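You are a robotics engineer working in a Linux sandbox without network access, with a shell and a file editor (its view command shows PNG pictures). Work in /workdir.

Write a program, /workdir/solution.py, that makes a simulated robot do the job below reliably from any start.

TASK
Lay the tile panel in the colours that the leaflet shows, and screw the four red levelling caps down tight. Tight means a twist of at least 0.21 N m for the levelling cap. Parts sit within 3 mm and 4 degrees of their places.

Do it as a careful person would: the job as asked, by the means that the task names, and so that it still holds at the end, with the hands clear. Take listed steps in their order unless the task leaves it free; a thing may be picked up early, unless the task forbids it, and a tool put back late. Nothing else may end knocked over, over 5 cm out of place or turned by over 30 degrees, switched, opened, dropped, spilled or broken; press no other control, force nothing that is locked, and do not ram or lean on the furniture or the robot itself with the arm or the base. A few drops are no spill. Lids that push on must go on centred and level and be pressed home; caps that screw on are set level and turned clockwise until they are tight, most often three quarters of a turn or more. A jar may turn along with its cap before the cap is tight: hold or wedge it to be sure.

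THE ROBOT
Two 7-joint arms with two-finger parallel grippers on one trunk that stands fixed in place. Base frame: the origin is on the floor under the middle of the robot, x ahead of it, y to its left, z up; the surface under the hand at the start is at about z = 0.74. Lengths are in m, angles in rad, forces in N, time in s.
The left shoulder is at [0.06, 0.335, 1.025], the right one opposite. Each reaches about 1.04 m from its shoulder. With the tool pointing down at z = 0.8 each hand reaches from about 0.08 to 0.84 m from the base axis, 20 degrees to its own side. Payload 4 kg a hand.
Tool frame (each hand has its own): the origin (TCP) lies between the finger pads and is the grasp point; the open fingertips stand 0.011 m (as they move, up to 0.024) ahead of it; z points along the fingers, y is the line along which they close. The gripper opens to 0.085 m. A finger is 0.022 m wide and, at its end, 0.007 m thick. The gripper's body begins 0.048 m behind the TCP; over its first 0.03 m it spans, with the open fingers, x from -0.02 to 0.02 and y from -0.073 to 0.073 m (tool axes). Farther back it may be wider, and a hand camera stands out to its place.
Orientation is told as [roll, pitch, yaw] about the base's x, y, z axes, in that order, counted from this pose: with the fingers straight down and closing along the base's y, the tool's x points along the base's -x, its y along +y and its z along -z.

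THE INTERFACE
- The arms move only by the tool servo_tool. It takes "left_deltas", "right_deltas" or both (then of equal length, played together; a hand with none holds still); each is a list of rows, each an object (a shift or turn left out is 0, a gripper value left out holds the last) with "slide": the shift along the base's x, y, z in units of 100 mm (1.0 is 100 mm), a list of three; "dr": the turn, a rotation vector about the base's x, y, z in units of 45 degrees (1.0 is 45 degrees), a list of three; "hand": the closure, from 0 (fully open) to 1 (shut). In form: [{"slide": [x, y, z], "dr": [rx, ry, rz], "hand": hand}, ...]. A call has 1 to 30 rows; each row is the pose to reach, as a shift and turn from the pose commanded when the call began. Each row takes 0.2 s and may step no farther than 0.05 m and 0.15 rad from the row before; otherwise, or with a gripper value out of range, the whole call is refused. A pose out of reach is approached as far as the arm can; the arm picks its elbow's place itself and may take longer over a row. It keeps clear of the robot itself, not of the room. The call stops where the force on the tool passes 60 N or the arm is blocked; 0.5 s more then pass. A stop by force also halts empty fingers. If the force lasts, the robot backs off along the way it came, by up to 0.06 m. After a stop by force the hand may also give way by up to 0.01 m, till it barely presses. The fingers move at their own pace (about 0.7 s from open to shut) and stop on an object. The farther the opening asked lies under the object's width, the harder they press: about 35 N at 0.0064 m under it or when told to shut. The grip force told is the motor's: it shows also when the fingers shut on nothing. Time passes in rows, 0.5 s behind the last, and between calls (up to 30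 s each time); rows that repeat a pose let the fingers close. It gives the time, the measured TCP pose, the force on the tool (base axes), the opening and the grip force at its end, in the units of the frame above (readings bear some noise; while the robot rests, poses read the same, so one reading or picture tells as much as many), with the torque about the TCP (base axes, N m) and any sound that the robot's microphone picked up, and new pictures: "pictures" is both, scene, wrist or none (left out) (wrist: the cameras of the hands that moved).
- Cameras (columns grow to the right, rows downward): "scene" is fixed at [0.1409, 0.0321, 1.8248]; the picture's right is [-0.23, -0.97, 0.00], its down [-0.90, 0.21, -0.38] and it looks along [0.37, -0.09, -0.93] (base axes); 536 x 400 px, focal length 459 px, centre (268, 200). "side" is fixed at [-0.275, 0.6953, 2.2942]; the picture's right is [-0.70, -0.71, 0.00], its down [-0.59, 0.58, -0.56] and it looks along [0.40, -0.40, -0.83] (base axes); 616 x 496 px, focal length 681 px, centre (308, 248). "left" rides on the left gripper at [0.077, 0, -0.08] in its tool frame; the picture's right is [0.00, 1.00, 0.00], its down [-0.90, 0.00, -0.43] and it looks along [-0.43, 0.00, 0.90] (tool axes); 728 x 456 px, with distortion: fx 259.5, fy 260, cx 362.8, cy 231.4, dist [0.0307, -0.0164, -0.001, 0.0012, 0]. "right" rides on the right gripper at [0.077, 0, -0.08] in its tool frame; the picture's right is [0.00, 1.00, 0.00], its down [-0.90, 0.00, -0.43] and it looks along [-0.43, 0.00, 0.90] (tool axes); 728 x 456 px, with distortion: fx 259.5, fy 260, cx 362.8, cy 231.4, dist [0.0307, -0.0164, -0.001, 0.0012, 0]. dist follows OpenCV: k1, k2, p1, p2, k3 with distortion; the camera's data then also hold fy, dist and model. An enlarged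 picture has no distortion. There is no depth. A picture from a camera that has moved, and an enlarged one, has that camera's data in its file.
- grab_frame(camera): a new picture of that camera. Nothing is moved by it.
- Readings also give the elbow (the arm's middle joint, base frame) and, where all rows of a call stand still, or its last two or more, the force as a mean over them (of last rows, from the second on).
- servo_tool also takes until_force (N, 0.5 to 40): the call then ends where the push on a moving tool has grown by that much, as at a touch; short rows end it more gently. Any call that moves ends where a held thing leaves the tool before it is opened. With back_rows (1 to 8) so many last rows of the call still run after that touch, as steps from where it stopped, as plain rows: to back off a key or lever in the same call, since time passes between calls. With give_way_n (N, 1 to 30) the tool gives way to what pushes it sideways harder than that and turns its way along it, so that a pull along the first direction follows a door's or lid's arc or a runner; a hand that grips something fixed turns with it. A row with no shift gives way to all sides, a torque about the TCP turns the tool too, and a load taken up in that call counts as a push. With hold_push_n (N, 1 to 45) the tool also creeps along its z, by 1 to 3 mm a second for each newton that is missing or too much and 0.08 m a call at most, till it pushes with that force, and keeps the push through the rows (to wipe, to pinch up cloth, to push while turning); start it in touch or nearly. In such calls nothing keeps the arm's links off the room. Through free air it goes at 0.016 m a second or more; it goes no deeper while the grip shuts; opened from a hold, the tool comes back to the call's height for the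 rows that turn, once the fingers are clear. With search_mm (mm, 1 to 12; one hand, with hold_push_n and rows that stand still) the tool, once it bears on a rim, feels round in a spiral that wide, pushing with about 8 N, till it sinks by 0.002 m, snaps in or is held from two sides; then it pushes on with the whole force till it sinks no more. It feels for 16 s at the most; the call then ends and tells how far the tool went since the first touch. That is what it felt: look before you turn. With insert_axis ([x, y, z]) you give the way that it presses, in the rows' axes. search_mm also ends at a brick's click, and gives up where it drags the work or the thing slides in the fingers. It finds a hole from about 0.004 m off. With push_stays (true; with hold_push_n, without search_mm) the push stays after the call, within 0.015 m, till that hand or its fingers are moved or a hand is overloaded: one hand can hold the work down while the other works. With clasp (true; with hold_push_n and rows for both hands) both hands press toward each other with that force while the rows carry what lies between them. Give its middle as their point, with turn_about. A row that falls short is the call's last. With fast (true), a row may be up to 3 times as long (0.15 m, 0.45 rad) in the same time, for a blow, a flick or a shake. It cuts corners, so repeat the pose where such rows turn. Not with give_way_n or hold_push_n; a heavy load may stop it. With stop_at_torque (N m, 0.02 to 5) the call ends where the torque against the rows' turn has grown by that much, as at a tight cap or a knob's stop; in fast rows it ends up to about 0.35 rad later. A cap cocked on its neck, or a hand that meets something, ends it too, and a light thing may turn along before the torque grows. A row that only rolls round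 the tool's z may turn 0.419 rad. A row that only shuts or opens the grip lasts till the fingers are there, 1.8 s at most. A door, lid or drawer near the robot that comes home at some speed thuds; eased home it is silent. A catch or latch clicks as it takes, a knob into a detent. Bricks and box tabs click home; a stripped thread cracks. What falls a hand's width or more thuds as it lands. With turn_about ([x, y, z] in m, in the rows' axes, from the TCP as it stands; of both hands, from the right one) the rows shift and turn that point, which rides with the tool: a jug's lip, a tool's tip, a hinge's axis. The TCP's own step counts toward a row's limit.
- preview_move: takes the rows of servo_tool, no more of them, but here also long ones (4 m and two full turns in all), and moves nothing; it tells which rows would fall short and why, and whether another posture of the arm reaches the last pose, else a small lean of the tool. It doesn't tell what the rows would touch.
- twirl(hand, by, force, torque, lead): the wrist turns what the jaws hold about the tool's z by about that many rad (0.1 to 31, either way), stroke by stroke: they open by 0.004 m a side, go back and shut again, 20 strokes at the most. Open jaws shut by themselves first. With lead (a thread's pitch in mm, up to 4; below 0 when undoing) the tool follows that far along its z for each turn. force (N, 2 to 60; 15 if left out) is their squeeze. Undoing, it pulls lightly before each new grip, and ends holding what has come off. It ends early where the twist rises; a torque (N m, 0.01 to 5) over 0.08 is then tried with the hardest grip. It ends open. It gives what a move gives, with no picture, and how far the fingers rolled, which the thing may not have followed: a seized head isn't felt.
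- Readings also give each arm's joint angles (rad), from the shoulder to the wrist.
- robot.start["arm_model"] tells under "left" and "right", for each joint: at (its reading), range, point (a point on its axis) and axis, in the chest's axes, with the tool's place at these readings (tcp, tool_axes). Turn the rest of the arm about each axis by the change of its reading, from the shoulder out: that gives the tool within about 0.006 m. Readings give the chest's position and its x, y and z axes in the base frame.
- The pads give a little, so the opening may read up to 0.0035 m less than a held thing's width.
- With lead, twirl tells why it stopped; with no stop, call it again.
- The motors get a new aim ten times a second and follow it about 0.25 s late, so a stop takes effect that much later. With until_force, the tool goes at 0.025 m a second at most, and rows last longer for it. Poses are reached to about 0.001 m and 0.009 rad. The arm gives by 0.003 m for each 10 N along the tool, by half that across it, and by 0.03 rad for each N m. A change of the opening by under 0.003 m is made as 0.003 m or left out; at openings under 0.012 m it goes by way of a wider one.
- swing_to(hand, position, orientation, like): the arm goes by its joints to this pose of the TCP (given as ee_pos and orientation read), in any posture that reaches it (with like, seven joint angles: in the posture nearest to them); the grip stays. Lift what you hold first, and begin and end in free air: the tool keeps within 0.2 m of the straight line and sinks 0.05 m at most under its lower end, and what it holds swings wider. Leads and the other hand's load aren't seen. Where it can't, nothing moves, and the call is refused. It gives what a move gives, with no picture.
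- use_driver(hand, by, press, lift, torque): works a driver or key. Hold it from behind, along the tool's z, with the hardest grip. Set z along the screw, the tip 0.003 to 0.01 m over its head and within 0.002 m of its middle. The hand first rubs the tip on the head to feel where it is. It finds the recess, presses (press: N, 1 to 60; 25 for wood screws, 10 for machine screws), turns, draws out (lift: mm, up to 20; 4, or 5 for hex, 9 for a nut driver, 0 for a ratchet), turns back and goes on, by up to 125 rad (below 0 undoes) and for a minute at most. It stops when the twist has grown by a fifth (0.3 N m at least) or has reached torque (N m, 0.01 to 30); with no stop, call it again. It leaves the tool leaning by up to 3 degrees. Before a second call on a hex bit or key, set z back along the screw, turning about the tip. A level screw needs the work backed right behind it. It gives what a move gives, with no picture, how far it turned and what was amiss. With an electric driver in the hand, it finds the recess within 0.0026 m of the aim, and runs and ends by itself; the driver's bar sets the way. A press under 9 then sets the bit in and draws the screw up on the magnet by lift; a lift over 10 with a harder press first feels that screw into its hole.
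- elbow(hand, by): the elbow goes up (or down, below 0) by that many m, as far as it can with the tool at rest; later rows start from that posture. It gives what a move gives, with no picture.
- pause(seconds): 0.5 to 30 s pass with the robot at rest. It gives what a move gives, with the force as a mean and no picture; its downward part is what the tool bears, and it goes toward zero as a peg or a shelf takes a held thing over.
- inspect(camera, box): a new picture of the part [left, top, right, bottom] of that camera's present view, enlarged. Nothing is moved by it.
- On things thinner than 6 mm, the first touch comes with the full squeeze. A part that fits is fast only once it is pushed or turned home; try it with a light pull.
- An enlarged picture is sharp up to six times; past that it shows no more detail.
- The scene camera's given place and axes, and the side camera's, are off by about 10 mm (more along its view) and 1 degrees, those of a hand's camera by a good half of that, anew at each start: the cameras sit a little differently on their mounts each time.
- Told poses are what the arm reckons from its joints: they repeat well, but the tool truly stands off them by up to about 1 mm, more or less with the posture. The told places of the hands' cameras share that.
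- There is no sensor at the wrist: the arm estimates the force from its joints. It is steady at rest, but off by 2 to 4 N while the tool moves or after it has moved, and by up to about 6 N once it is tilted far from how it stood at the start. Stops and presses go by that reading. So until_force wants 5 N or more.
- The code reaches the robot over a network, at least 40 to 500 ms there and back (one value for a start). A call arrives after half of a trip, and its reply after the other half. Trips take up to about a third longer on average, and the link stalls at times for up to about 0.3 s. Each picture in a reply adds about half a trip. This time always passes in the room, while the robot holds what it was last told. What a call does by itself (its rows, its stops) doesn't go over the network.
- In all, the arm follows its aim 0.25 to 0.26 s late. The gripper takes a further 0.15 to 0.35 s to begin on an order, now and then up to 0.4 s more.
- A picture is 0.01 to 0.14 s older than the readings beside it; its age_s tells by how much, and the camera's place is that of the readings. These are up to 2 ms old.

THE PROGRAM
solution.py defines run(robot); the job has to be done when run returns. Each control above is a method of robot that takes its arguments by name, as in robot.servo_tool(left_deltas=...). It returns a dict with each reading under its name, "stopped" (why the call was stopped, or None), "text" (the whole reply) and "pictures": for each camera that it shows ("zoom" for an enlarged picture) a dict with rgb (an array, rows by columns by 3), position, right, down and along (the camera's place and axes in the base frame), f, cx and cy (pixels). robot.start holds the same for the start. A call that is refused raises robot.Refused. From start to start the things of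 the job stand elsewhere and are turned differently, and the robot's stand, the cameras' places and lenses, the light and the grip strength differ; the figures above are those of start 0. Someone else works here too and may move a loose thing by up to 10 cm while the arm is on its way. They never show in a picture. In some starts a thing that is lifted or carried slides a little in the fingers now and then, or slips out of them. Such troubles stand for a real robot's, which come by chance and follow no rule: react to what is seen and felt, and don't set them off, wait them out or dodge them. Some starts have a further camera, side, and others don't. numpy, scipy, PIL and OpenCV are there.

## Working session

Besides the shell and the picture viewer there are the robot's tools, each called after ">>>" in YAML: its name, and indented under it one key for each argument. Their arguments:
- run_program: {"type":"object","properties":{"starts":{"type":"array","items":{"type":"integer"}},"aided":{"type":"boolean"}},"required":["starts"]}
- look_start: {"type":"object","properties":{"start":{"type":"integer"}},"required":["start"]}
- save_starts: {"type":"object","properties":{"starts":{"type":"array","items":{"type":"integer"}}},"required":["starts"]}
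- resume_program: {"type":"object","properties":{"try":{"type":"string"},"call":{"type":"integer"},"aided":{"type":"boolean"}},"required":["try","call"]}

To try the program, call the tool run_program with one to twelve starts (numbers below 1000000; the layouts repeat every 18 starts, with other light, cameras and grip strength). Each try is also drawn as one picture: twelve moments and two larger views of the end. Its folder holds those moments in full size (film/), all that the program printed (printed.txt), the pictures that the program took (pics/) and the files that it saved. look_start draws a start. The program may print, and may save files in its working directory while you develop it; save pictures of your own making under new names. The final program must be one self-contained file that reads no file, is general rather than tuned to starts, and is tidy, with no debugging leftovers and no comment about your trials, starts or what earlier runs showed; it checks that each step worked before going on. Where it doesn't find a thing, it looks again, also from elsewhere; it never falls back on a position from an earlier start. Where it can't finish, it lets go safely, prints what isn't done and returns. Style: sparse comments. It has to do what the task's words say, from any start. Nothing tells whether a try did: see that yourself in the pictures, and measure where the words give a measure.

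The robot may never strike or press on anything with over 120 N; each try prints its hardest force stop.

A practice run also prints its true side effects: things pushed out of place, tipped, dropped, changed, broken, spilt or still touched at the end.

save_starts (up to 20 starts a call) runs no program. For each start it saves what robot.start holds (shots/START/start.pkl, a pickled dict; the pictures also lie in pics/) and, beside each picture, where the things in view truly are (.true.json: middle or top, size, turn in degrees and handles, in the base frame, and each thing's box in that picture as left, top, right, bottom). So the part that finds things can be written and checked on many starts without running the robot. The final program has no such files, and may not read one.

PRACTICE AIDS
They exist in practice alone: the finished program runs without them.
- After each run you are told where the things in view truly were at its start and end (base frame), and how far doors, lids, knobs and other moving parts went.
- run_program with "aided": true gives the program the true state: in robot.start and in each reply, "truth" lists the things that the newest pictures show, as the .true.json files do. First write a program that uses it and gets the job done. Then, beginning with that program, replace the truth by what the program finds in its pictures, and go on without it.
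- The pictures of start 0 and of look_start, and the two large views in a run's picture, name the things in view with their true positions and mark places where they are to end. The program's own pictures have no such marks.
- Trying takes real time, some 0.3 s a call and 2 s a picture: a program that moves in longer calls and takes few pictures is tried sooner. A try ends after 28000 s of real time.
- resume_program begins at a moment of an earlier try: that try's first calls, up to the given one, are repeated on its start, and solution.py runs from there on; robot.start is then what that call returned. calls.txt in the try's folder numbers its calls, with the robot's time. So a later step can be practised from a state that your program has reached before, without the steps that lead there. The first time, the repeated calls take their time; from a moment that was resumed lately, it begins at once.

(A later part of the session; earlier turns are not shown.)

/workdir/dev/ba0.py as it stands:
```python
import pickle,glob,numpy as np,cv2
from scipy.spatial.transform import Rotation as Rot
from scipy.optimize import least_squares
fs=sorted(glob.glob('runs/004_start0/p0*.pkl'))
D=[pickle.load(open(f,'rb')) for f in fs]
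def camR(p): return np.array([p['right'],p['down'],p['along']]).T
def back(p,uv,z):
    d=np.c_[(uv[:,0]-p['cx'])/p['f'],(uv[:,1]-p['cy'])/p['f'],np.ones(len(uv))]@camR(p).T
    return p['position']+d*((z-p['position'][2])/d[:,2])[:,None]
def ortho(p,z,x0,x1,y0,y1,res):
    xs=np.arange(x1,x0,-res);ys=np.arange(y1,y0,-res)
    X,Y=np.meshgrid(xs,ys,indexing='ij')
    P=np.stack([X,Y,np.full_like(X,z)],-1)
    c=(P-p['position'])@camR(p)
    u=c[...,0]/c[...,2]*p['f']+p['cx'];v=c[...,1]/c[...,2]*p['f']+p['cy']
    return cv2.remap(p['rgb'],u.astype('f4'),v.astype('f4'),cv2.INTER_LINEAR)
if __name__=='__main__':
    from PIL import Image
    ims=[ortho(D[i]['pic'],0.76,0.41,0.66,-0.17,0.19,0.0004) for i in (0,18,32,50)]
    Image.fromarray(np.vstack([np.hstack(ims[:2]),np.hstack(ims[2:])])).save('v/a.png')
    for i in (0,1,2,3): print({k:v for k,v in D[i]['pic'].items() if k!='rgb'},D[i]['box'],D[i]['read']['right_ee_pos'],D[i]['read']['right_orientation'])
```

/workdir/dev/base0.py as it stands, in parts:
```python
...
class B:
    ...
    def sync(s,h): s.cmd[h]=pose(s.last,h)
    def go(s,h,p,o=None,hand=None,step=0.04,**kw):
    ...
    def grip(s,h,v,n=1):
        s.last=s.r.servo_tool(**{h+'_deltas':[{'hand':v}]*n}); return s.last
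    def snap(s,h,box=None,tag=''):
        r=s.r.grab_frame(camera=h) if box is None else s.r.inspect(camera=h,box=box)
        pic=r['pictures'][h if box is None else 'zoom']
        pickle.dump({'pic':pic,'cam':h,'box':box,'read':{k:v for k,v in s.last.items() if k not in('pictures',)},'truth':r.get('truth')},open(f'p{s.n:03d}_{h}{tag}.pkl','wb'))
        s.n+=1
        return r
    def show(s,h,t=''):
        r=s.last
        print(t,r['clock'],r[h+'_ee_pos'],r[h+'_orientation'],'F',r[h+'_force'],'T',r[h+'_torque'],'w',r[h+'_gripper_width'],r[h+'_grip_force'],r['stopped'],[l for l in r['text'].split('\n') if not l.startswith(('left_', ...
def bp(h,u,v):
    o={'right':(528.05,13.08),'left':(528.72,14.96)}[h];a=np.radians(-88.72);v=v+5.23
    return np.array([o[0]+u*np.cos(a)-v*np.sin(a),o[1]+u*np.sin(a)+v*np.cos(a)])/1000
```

```bash
cd /workdir; cat > dev/e5.py <<'E'
def run(robot):
    robot.start.update(robot.pause(seconds=0.5))
    b=B(robot);h='right'
    def cap(): return [(t['centre'][2],t['yaw']) for t in robot.grab_frame(camera=h)['truth'] if ('cap' in t['name'] or 'backer' in t['name']) and abs(t['centre'][1])<0.2]
    p=np.array([0.5013,0.0127,0.812])
    for y in (2.0,3.5,5.0): b.go(h,p,[0,0,y])
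    b.last=robot.twirl(hand=h,by=12,force=15,torque=0.3,lead=1.5);b.show(h);print(b.last['right_joint angles'],cap());b.sync(h)
    b.snap(h,[280,190,450,296])
    b.last=robot.twirl(hand=h,by=1,force=15,torque=0.3,lead=1.5);b.show(h);print(cap());b.sync(h)
    q=b.last['right_joint angles'][6];yaw=b.last['right_orientation'][2]
    for k in range(3):
        yaw+=(2-q)/3;b.go(h,p,[0,0,yaw])
    b.grip(h,1.0);o=[]
    for k in range(36):
        yaw-=0.06
        b.go(h,p,[0,0,yaw]);r=b.last
        o.append((r[h+'_torque'][2],round(r[h+'_gripper_width']*1000,1),[l[:60] for l in r['text'].split('\n') if not l.startswith(('left_','right_','chest','clock','right joints'))] or ''))
    print(o,cap())
    b.grip(h,0.5);b.go(h,p+[0,0,0.05]);b.grip(h,1.0)
    b.last=robot.swing_to(hand=h,position=[0.6,0.0,0.87],orientation=[0,0,-1.57]);b.sync(h)
    b.go(h,[*bp(h,0,125),0.85],[0,0,-1.55]);b.go(h,[*bp(h,0,125),0.775]);b.go(h,[*bp(h,0,35),0.775],step=0.006,until_force=25);b.show(h)
    b.go(h,[*bp(h,0,45),0.775]);b.go(h,[*bp(h,0,45),0.87])
E
cat dev/base0.py dev/e5.py > solution.py
```

```text
(no output)
```

>>> resume_program:
  try: "007_start0"
  call: 90
  aided: true

```text
start 0: the program ran to its end; ended at 406 s after 59 calls; force stops 0; side effects: none; picture: runs/010_start0/film.png
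truly, at the start (base frame, m): tile backer board middle [0.535, 0.013, 0.763], turned -89.0 degrees; green wall tile middle [0.514, 0.335, 0.755], turned -97.0 degrees; white wall tile middle [0.656, 0.317, 0.755], turned -97.0 degrees; white half tile middle [0.51, -0.398, 0.755], turned -85.0 degrees; yellow wall tile middle [0.429, -0.405, 0.755], turned 104.0 degrees; green half tile middle [0.479, -0.273, 0.755], turned 7.0 degrees; white wall tile middle [0.421, 0.418, 0.755], turned -144.0 degrees; green wall tile middle [0.585, 0.326, 0.755], turned -97.0 degrees; blue border tile middle [0.566, -0.345, 0.755], turned -85.0 degrees; blue border tile middle [0.613, -0.341, 0.755], turned -85.0 degrees; levelling cap middle [0.671, -0.252, 0.761], turned 24.0 degrees; levelling cap middle [0.666, -0.312, 0.761], turned -85.0 degrees; levelling cap middle [0.671, -0.36, 0.761], turned -85.0 degrees; levelling cap middle [0.675, -0.408, 0.761], turned -85.0 degrees; small tile board middle [0.549, -0.347, 0.744], turned -85.0 degrees; long tile board middle [0.549, 0.33, 0.744], turned -97.0 degrees
truly, at the end (base frame, m): tile backer board middle [0.465, 0.01, 0.763], turned -89.0 degrees; green wall tile middle [0.405, 0.082, 0.767], turned -89.0 degrees; white wall tile middle [0.408, -0.063, 0.767], turned -89.0 degrees; yellow wall tile middle [0.457, 0.01, 0.767], turned 91.0 degrees; green half tile middle [0.479, -0.273, 0.755], turned 7.0 degrees; white wall tile middle [0.421, 0.418, 0.755], turned -144.0 degrees; green wall tile middle [0.585, 0.326, 0.755], turned -97.0 degrees; blue border tile middle [0.566, -0.345, 0.755], turned -85.0 degrees; blue border tile middle [0.613, -0.341, 0.755], turned -85.0 degrees; levelling cap middle [0.432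, 0.01, 0.785], turned -104.0 degrees; levelling cap middle [0.671, -0.36, 0.761], turned -85.0 degrees; levelling cap middle [0.675, -0.408, 0.761], turned -85.0 degrees; long tile board middle [0.549, 0.33, 0.744], turned -97.0 degrees; tile leaflet middle [0.882, -0.066, 0.873], turned -87.0 degrees; small tile board middle [0.549, -0.347, 0.744], turned -85.0 degrees
 338.3 [0.5013, 0.0123, 0.811] [0.0, -0.002, 2.677] F [0.4, -0.1, 1.3] T [0.05, -0.01, -0.04] w 0.0395 0.1 the twist at the wrist rose to the torque asked for ['fingers rolled: 3.002', 'strokes: 3', 'stopped: the twist at the wrist rose to the torque asked for']
[0.73, 0.824, 0.131, 1.401, -0.12, 0.925, -1.031] [(0.763, -89.0), (0.785, -94.0)]
 350.9 [0.5013, 0.0124, 0.8111] [0.0, -0.003, 2.546] F [-0.1, -0.4, 1.3] T [0.13, -0.08, -0.06] w 0.0375 0.0 the twist at the wrist rose to the torque asked for ['fingers rolled: 0.017', 'strokes: 2', 'stopped: the twist at the wrist rose to the torque asked for']
[(0.763, -89.0), (0.785, -102.0)]
[(0.46, 24.9, ''), (0.48, 25.2, ''), (0.48, 25.5, ''), (0.41, 26.0, ''), (0.44, 26.0, ''), (0.3, 26.3, ''), (0.28, 26.3, ''), (0.24, 26.3, ''), (0.09, 26.0, ''), (0.03, 26.0, ''), (0.07, 25.5, ''), (-0.01, 25.2, ''), (0.1, 24.4, ''), (0.48, 24.4, ''), (0.56, 25.2, ''), (0.38, 25.5, ''), (0.42, 26.0, ''), (0.24, 26.0, ''), (0.26, 26.3, ''), (0.17, 26.3, ''), (0.22, 26.3, ''), (0.15, 26.0, ''), (0.04, 26.0, ''), (-0.05, 25.5, ''), (-0.02, 25.2, ''), (-0.03, 24.9, ''), (0.39, 24.4, ''), (0.49, 24.9, ''), (0.4, 25.2, ''), (0.34, 25.5, ''), (0.34, 26.0, ''), (0.38, 26.0, ''), (0.28, 26.3, ''), (0.22, 26.3, ''), (-0.01, 26.3, ''), (0.03, 26.0, '')] [(0.763, -89.0), (0.785, -104.0)]
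 404.0 [0.5783, 0.0119, 0.7792] [0.019, -0.002, -1.553] F [11.2, 0.4, 3.9] T [0.06, -0.24, -0.05] w 0.0 28.1 None ["right joints allow a turn about the tool's z of: [4.538, -2.618]"]
```

```bash
cd /workdir; python3 - <<'E'
import pickle,glob,numpy as np
from PIL import Image
fs=sorted(glob.glob('runs/007_start0/p0*.pkl'));print(len(fs))
D=[pickle.load(open(f,'rb'))['pic']['rgb'] for f in fs]
sel=[5,7,10,12,14,15,17,18]
M=Image.new('RGB',(728*2,456*4))
for k,i in enumerate(sel): M.paste(Image.fromarray(D[i]),((k%2)*728,(k//2)*456))
M.save('v/a.png')
import json
Ls={}
for s in range(18):
    for f in glob.glob(f'shots/{s}/pics/*.true.json'):
        for t in json.load(open(f))['things']:
            if 'backer' in t['name']: Ls[s]=t
slots=[(-72.5,-57.5),(72.5,-57.5),(-108.75,-7.5),(0,-7.5),(108.75,-7.5),(-72.5,42.5),(72.5,42.5),(-72.5,80),(72.5,80),(0,-32.5),(-72.5,17.5),(72.5,17.5),(0,67.5)]
own='LLRRRLLRRRRRR'
for s,t in Ls.items():
    a=np.radians(t['yaw']);M=np.array([[np.cos(a),-np.sin(a)],[np.sin(a),np.cos(a)]]);o='';need=0
    for k,uv in enumerate(slots):
        p=np.array(t['centre'][:2])+M@uv/1000;dz=0.83+0.31-1.025
        d={h:np.sqrt((p[0]-.06)**2+(p[1]-y)**2+dz**2) for h,y in(('L',.335),('R',-.335))}
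        o+='.' if d[own[k]]<0.72 else 'r' if min(d.values())<0.72 else 'X';need=max(need,min(d.values())-0.72)
    print(s,t['centre'][:2],t['yaw'],o,round(need,3))
E
```

```text
21
0 [0.535, 0.013] -89.0 ............. 0
1 [0.543, 0.08] 167.0 ..r.......... 0
2 [0.57, 0.098] -61.0 .......rr...r 0
3 [0.598, 0.086] -82.0 ..r....rr.r.r 0
4 [0.596, 0.007] -163.0 ..r.......... 0
5 [0.579, 0.069] 174.0 ..r.......... 0
6 [0.696, 0.007] -89.0 ..rr.XXXX.r.X 0.064
7 [0.667, 0.084] -83.0 ..rr..XrX.rrX 0.051
8 [0.479, -0.01] -168.0 ............. 0
9 [0.577, -0.055] 95.0 r............ 0
10 [0.547, 0.157] 169.0 ..r......rr.. 0
11 [0.603, -0.075] -6.0 .r....r...... 0
12 [0.712, 0.022] -88.0 .rrX.XXXXrrXX 0.077
13 [0.64, 0.102] 70.0 ...rr...rr.r. 0
14 [0.607, 0.061] -88.0 ..r....r..r.r 0
15 [0.664, 0.075] 9.0 .X.rX...rr.Xr 0.044
16 [0.629, 0.02] -97.0 ..r...rr..r.X 0.003
17 [0.58, -0.068] -171.0 .....r....... 0
```

View /workdir/v/a.png

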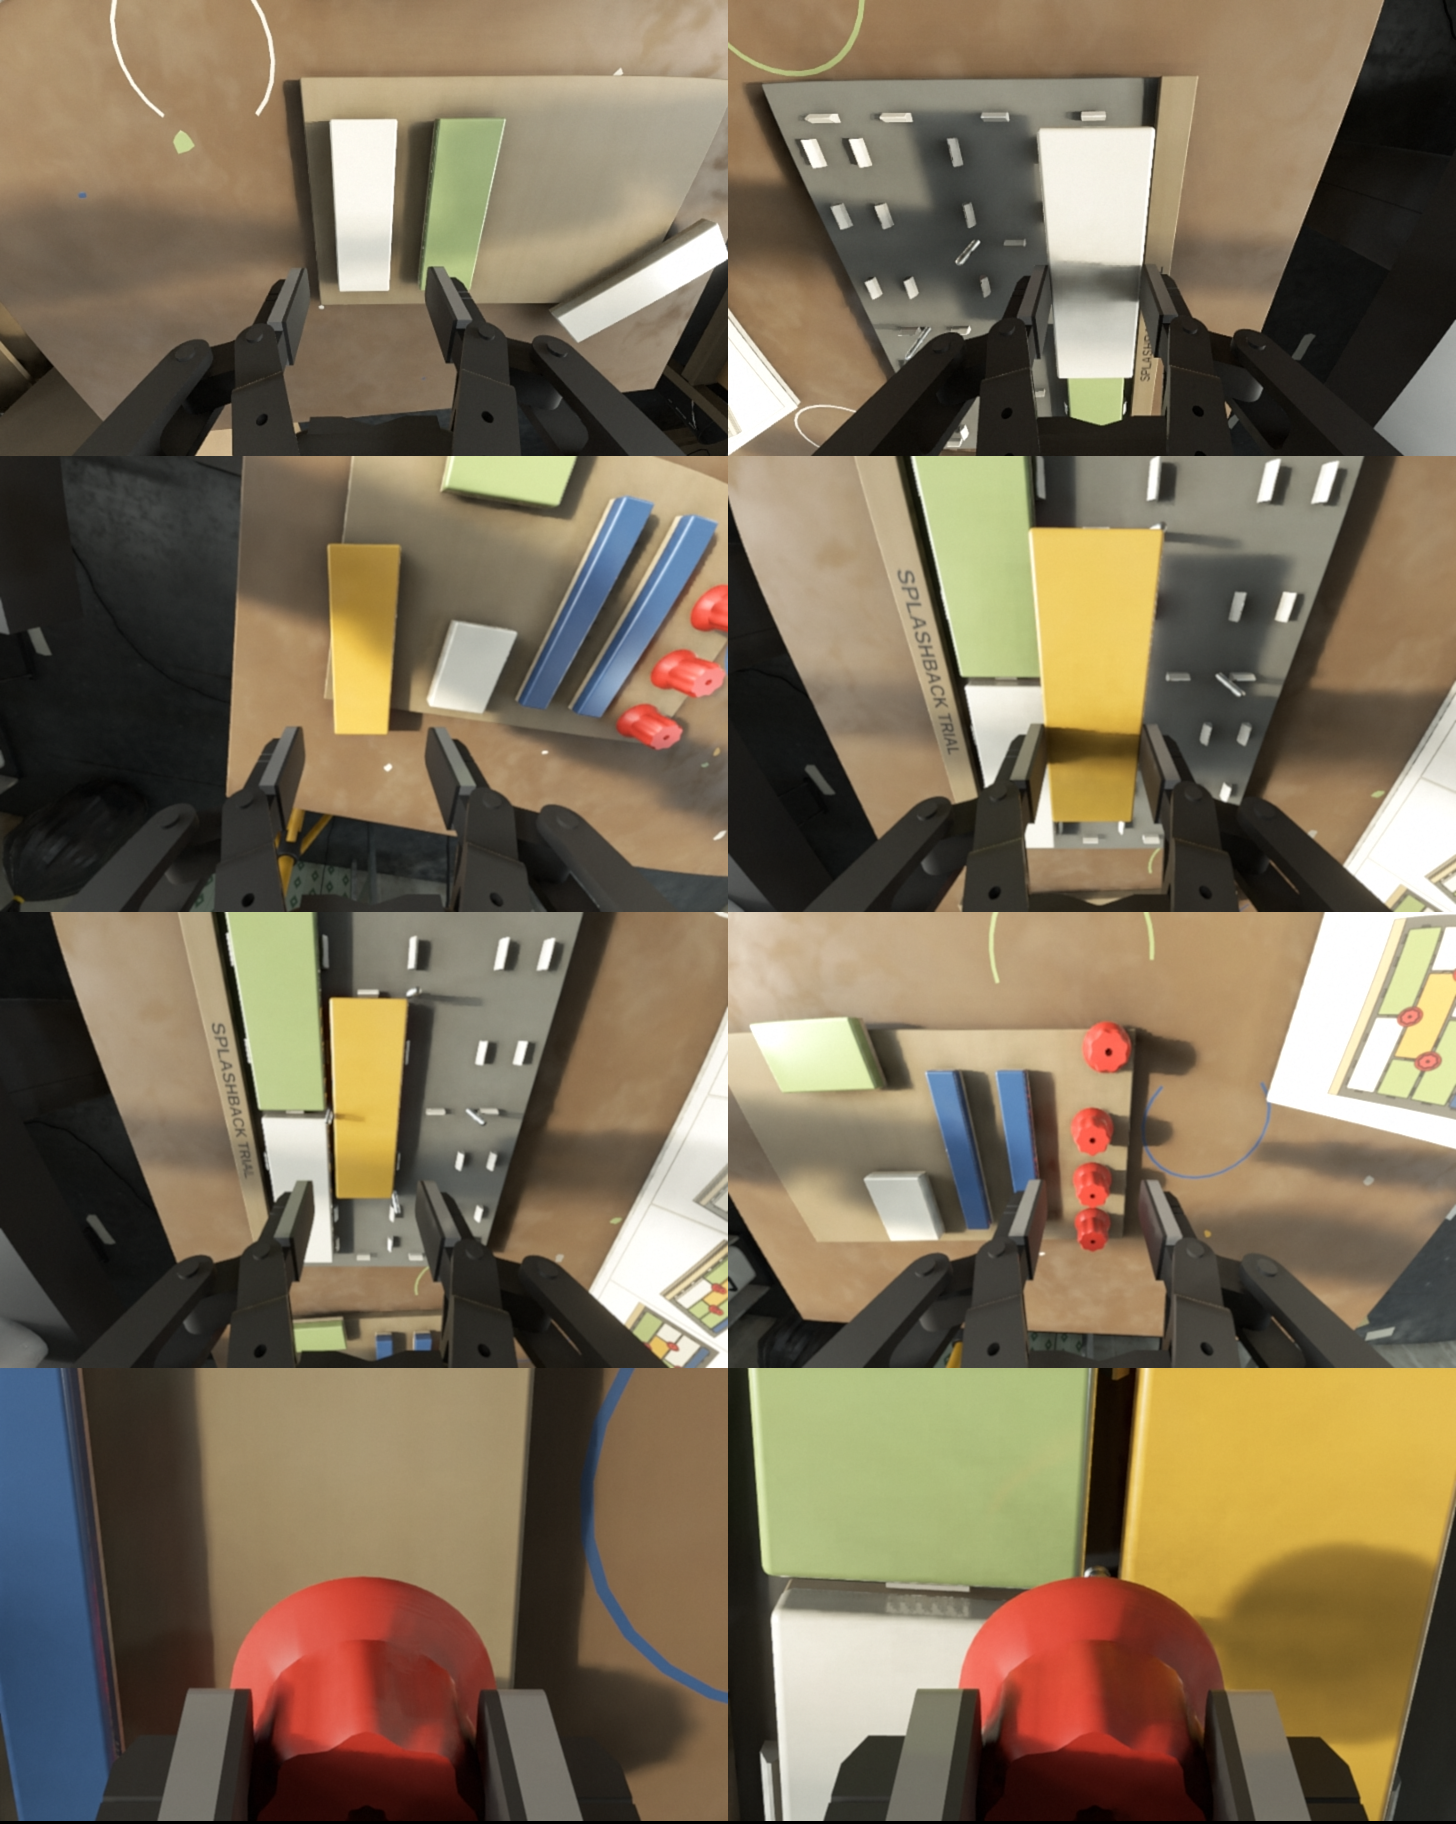

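```bash
cd /workdir; ls; ls dev runs; cat dev/base0.py; cat dev/geo2.py; cat dev/geo3.py
```

```text
dev
pics
runs
shots
solution.py
start0
tl.py
tl.txt
v
dev:
ba0.py
base0.py
e1.py
e2.py
e3.py
e4.py
e5.py
geo.pkl
geo.py
geo2.pkl
geo2.py
geo3.pkl
geo3.py
geo4.py

runs:
002_start0
004_start0
005_start0
006_start0
007_start0
008_start0
009_start0
010_start0
import numpy as np, pickle, time
from scipy.spatial.transform import Rotation as Rot
R0=np.diag([-1.,1.,-1.])
def rmat(o): return Rot.from_euler('xyz',o).as_matrix()@R0
def pose(r,h): return np.array(r[h+'_ee_pos']),rmat(r[h+'_orientation'])
class B:
    def __init__(s,robot):
        s.r=robot; s.last=robot.start; s.n=0; s.cmd={h:pose(s.last,h) for h in('left','right')}
    def sync(s,h): s.cmd[h]=pose(s.last,h)
    def go(s,h,p,o=None,hand=None,step=0.04,**kw):
        p0,Ra=s.cmd[h]
        Rb=Ra if o is None else rmat(o)
        d=np.array(p)-p0; rv=Rot.from_matrix(Rb@Ra.T).as_rotvec()
        n=max(1,int(np.ceil(max(np.linalg.norm(d)/step,np.linalg.norm(rv)/0.14))))
        rows=[{'slide':list(map(float,d*(i+1)/n*10)),'dr':list(map(float,rv*(i+1)/n/(np.pi/4)))} for i in range(n)]
        if hand is not None:
            for x in rows: x['hand']=hand
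        s.last=s.r.servo_tool(**{h+'_deltas':rows},**kw)
        s.cmd[h]=(np.array(p,float),Rb)
        if s.last['stopped'] or 'hold_push_n' in kw:
            q=pose(s.last,h)[0];t=np.clip((q-p0)@d/max(d@d,1e-12),0,1)
            s.cmd[h]=(p0+t*d,Rot.from_rotvec(rv*t).as_matrix()@Ra) if 'hold_push_n' not in kw else pose(s.last,h)
        return s.last
    def grip(s,h,v,n=1):
        s.last=s.r.servo_tool(**{h+'_deltas':[{'hand':v}]*n}); return s.last
    def snap(s,h,box=None,tag=''):
        r=s.r.grab_frame(camera=h) if box is None else s.r.inspect(camera=h,box=box)
        pic=r['pictures'][h if box is None else 'zoom']
        pickle.dump({'pic':pic,'cam':h,'box':box,'read':{k:v for k,v in s.last.items() if k not in('pictures',)},'truth':r.get('truth')},open(f'p{s.n:03d}_{h}{tag}.pkl','wb'))
        s.n+=1
        return r
    def show(s,h,t=''):
        r=s.last
        print(t,r['clock'],r[h+'_ee_pos'],r[h+'_orientation'],'F',r[h+'_force'],'T',r[h+'_torque'],'w',r[h+'_gripper_width'],r[h+'_grip_force'],r['stopped'],[l for l in r['text'].split('\n') if not l.startswith(('left_','right_','chest','clock'))])
def bp(h,u,v):
    o={'right':(528.05,13.08),'left':(528.72,14.96)}[h];a=np.radians(-88.72);v=v+5.23
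    return np.array([o[0]+u*np.cos(a)-v*np.sin(a),o[1]+u*np.sin(a)+v*np.cos(a)])/1000
import sys; sys.path.insert(0,'dev')
from ba0 import *
from scipy.optimize import minimize
_,V0=pickle.load(open('dev/geo.pkl','rb'))
names='p1 p2 u1 u2 u3 ue um dv1 dv2 dv3 dv4'.split()
x0=np.array([50.1,25.1,40.35,92.7,128.9,145.9,73.2,0,0,0,0])
def layout(x):
    g=dict(zip(names,x));S=[]
    vs=-77.27+np.array([0,1,2,3,3])*g['p1']+np.array([0,0,0,0,1])*g['p2']
    for v in vs:
        for u in (g['u1'],g['u2'],g['u3']):
            for s in(-1,1): S.append([s*u,v,0])
    for k in range(4):
        for u in ([-g['ue'],g['ue']]+[[0],[-g['um'],g['um']],[0],[]][k]): S.append([u,(vs[k]+vs[k+1])/2+g['dv%d'%(k+1)],1])
    return np.array(S)
def faces(sh,turned):
    Lh,Lv,W,h1,h2,t=sh;L=Lv if turned else Lh
    pr=np.array([(-W/2,0),(-W/2,h1),(-t/2,h2),(t/2,h2),(W/2,h1),(W/2,0)]);F=[]
    for a,b in zip(pr[:-1],pr[1:]):
        F.append((np.array([[-L/2,*a],[L/2,*a],[L/2,*b],[-L/2,*b]]),np.array([0,a[1]-b[1],b[0]-a[0]])))
    for s in(-1,1): F.append((np.c_[np.full(6,s*L/2),pr],np.array([s,0,0.])))
    return F
RES=0.25;NX,NY=104,64;ZM=3.5
gx,gy=np.meshgrid((np.arange(NX)-NX/2+.5)*RES,(np.arange(NY)-NY/2+.5)*RES)
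RZ=np.array([[0,-1,0],[1,0,0],[0,0,1.]])
def proj(p,Rc,tc,P):
    c=P@Rc.T+tc
    return np.stack([c[...,0]/c[...,2]*p['f']+p['cx'],c[...,1]/c[...,2]*p['f']+p['cy']],-1),c[...,2]
def patches(p,Rc,tc,S):
    out=[];g=p['rgb'].astype('f4').mean(2);cam=-Rc.T@tc*1000
    for k,(u,v,tn) in enumerate(S):
        M=RZ if tn else np.eye(3);c=np.array([u,v,0])
        P=(np.stack([gx,gy,np.full_like(gx,ZM)],-1)@M.T+c)/1000
        uv,z=proj(p,Rc,tc,P)
        if z.min()<0.03 or uv.min()<0 or uv[...,0].max()>g.shape[1]-1 or uv[...,1].max()>g.shape[0]-1: continue
        e=M.T@(cam-c)
        if e[2]/np.linalg.norm(e)<0.55: continue
        y=cv2.remap(g,uv[...,0].astype('f4'),uv[...,1].astype('f4'),cv2.INTER_LINEAR)
        ring=np.r_[y[0],y[-1],y[:,0],y[:,-1]];bg=np.percentile(ring,65)
        if np.percentile(ring,97)>bg*1.3+10: continue
        out.append((k,tn,e,np.maximum(y-bg,0),z.mean()*1000/p['f'],M,c))
    return out
def fit(pt,sh,d=None,iters=4):
    k,tn,e,y,mmpp,M,c=pt;d=np.zeros(2) if d is None else d.copy()
    F=[f for f,n in faces(sh,tn) if (e-f[0])@n>0]
    y=cv2.GaussianBlur(y,(0,0),0.8);sg=np.hypot(0.8,0.85*mmpp/RES)
    for it in range(iters):
        lab=np.zeros((NY*4,NX*4),'u1')
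        for i,f in enumerate(F):
            q=e[:2]+(f[:,:2]-e[:2])*((e[2]-ZM)/(e[2]-f[:,2]))[:,None]+d
            q=((q/RES+[NX/2,NY/2])*4-0.5)*16
            cv2.fillConvexPoly(lab,np.round(q).astype('i4'),i+1,cv2.LINE_8,4)
        T=np.array([cv2.GaussianBlur(cv2.resize((lab==i+1).astype('f4'),(NX,NY),interpolation=cv2.INTER_AREA),(0,0),sg) for i in range(len(F))])
        A=T.reshape(len(F),-1).T
        b=np.linalg.solve(A.T@A+0.3*np.eye(len(F)),A.T@y.ravel()).clip(0,None)
        m=(A@b).reshape(NY,NX);my,mx=np.gradient(m,RES)
        G=-np.c_[mx.ravel(),my.ravel()];G=G-A@np.linalg.solve(A.T@A+0.3*np.eye(len(F)),A.T@G)
        r=(y-m).ravel();Hh=G.T@G
        st=np.linalg.solve(Hh+1e-3*np.trace(Hh)*np.eye(2)+1e-6*np.eye(2),G.T@r);d+=st.clip(-.7,.7)
    return d,(r@r)/((y**2).sum()+1e-6),m,y
if __name__=='__main__':
    V=[[i,D[i]['pic'],Rc,tc] for i,Rc,tc in V0]
    sh=np.array([14.3,12.3,4.3,3.5,7.5,0.6]);x=x0.astype(float)
    for outer in range(4):
        S=layout(x);PT=[patches(p,Rc,tc,S) for i,p,Rc,tc in V]
        R=[[fit(pt,sh)[:2] for pt in pts] for pts in PT]
        obs=[]
        for (i,p,Rc,tc),pts,rs in zip(V,PT,R):
            ks=[];uv=[]
            for pt,(d,e) in zip(pts,rs):
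                if e<0.08: ks.append(pt[0]);uv.append(proj(p,Rc,tc,(pt[5]@np.r_[d,ZM]+pt[6])/1000)[0])
            obs.append((np.array(ks,int),np.array(uv).reshape(-1,2)))
        def res(q,parts=False):
            S=layout(np.r_[50*0+x[0],q[:len(x)-1]]);S[:,2]=ZM;o=[]
            for vi,((i,p,Rc,tc),(ks,uv)) in enumerate(zip(V,obs)):
                w=q[len(x)-1+6*vi:][:6];u,z=proj(p,Rot.from_rotvec(w[:3]/200).as_matrix()@Rc,tc+w[3:]/1000,S[ks]/1000)
                o.append(((u-uv)*(z*1000/p['f'])[:,None]).ravel())
            return o if parts else np.r_[np.concatenate(o),q[len(x)-1:]*0.02]
        q=least_squares(res,np.r_[x[1:],np.zeros(6*len(V))],loss='soft_l1',f_scale=0.15,max_nfev=8).x
        rr=np.concatenate(res(q,True));x[1:]=q[:len(x)-1]
        for vi,v in enumerate(V):
            w=q[len(x)-1+6*vi:][:6];v[2]=Rot.from_rotvec(w[:3]/200).as_matrix()@v[2];v[3]=v[3]+w[3:]/1000
        print('rms',rr.std(),np.median(abs(rr)),len(rr)//2,sum(map(len,PT)),' '.join(f'{n}={v:.2f}' for n,v in zip(names,x)))
        sel=[(pt,d) for pts,rs in zip(PT,R) for pt,(d,e) in zip(pts,rs) if pt[4]<0.3 and e<0.08][:70]
        f=lambda s:np.mean([fit(pt,s,d,2)[1] for pt,d in sel])
        for j in range(6):
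            st=0.25;e=np.eye(6)[j]*st;a,b,c=f(sh-e),f(sh),f(sh+e)
            sh[j]+=np.clip(st*0.5*(a-c)/max(a-2*b+c,1e-5),-.6,.6)
        print('shape',sh.round(2),f(sh),len(sel))
    pickle.dump((x,sh,[(i,Rc,tc) for i,p,Rc,tc in V]),open('dev/geo2.pkl','wb'))
import sys; sys.path.insert(0,'dev')
from geo2 import *
x,sh,V0=pickle.load(open('dev/geo2.pkl','rb'))
x=np.array([50,25,40,92,128,145,72.5,0,0,0,0.]);sh=np.array([14,12,4,3,6,0.6])
V=[[i,D[i]['pic'],Rc,tc] for i,Rc,tc in V0];S=layout(x);S3=S.copy();S3[:,2]=ZM;S3/=1000
for rep in range(2):
  obs=[]
  for v in V:
    i,p,Rc,tc=v;ks=[];uv=[]
    for pt in patches(p,Rc,tc,S):
        d,e=fit(pt,sh)[:2]
        if e<0.06: ks.append(pt[0]);uv.append(proj(p,Rc,tc,(pt[5]@np.r_[d,ZM]+pt[6])/1000)[0])
    ks=np.array(ks,int);uv=np.array(uv).reshape(-1,2);obs.append((ks,uv))
    if len(ks)>3:
        w=least_squares(lambda w:np.r_[(proj(p,Rot.from_rotvec(w[:3]/200).as_matrix()@Rc,tc+w[3:]/1000,S3[ks])[0]-uv).ravel(),w*.05],np.zeros(6),loss='soft_l1',f_scale=.3).x
        v[2]=Rot.from_rotvec(w[:3]/200).as_matrix()@Rc;v[3]=tc+w[3:]/1000
for hand,sel in(('right',lambda i:i<32),('left',lambda i:i>=32)):
    W=[(v,o) for v,o in zip(V,obs) if sel(v[0]) and len(o[0])>3]
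    def cam(q,p):
        R=camR(p);return R@Rot.from_rotvec(q[:3]/1000).as_matrix(),p['position']+R@q[3:6]/1000
    def res(q,parts=False):
        Rb=Rot.from_euler('z',np.radians(q[9])).as_matrix();o=[]
        for (i,p,_,_),(ks,uv) in W:
            R,c=cam(q,p);u,z=proj(p,R.T@Rb,R.T@(q[6:9]/1000-c),S3[ks]);o.append(((u-uv)*(z*1000/p['f'])[:,None]))
        return o if parts else np.concatenate(o).ravel()
    q=least_squares(res,[0,0,0,0,0,0,535,13,756,-89],loss='soft_l1',f_scale=.3).x
    print(hand,q.round(2),res(q).std())
    for ((i,p,Rc,tc),(ks,uv)),r in zip(W,res(q,True)):
        R,c=cam(q,p);m=S3[ks].mean(0)
        Rb=R@Rc;tb=c+R@tc;Rq=Rot.from_euler('z',np.radians(q[9])).as_matrix()
        print('  ',i,len(ks),r.mean(0).round(2),r.std(0).round(2),'pnp err at centroid',((Rb@m+tb)*1000-(Rq@m*1000+q[6:9])).round(2),(Rot.from_matrix(Rb@Rq.T).as_rotvec()*1000).round(1))
pickle.dump([(i,Rc,tc) for i,p,Rc,tc in V],open('dev/geo3.pkl','wb'))
```

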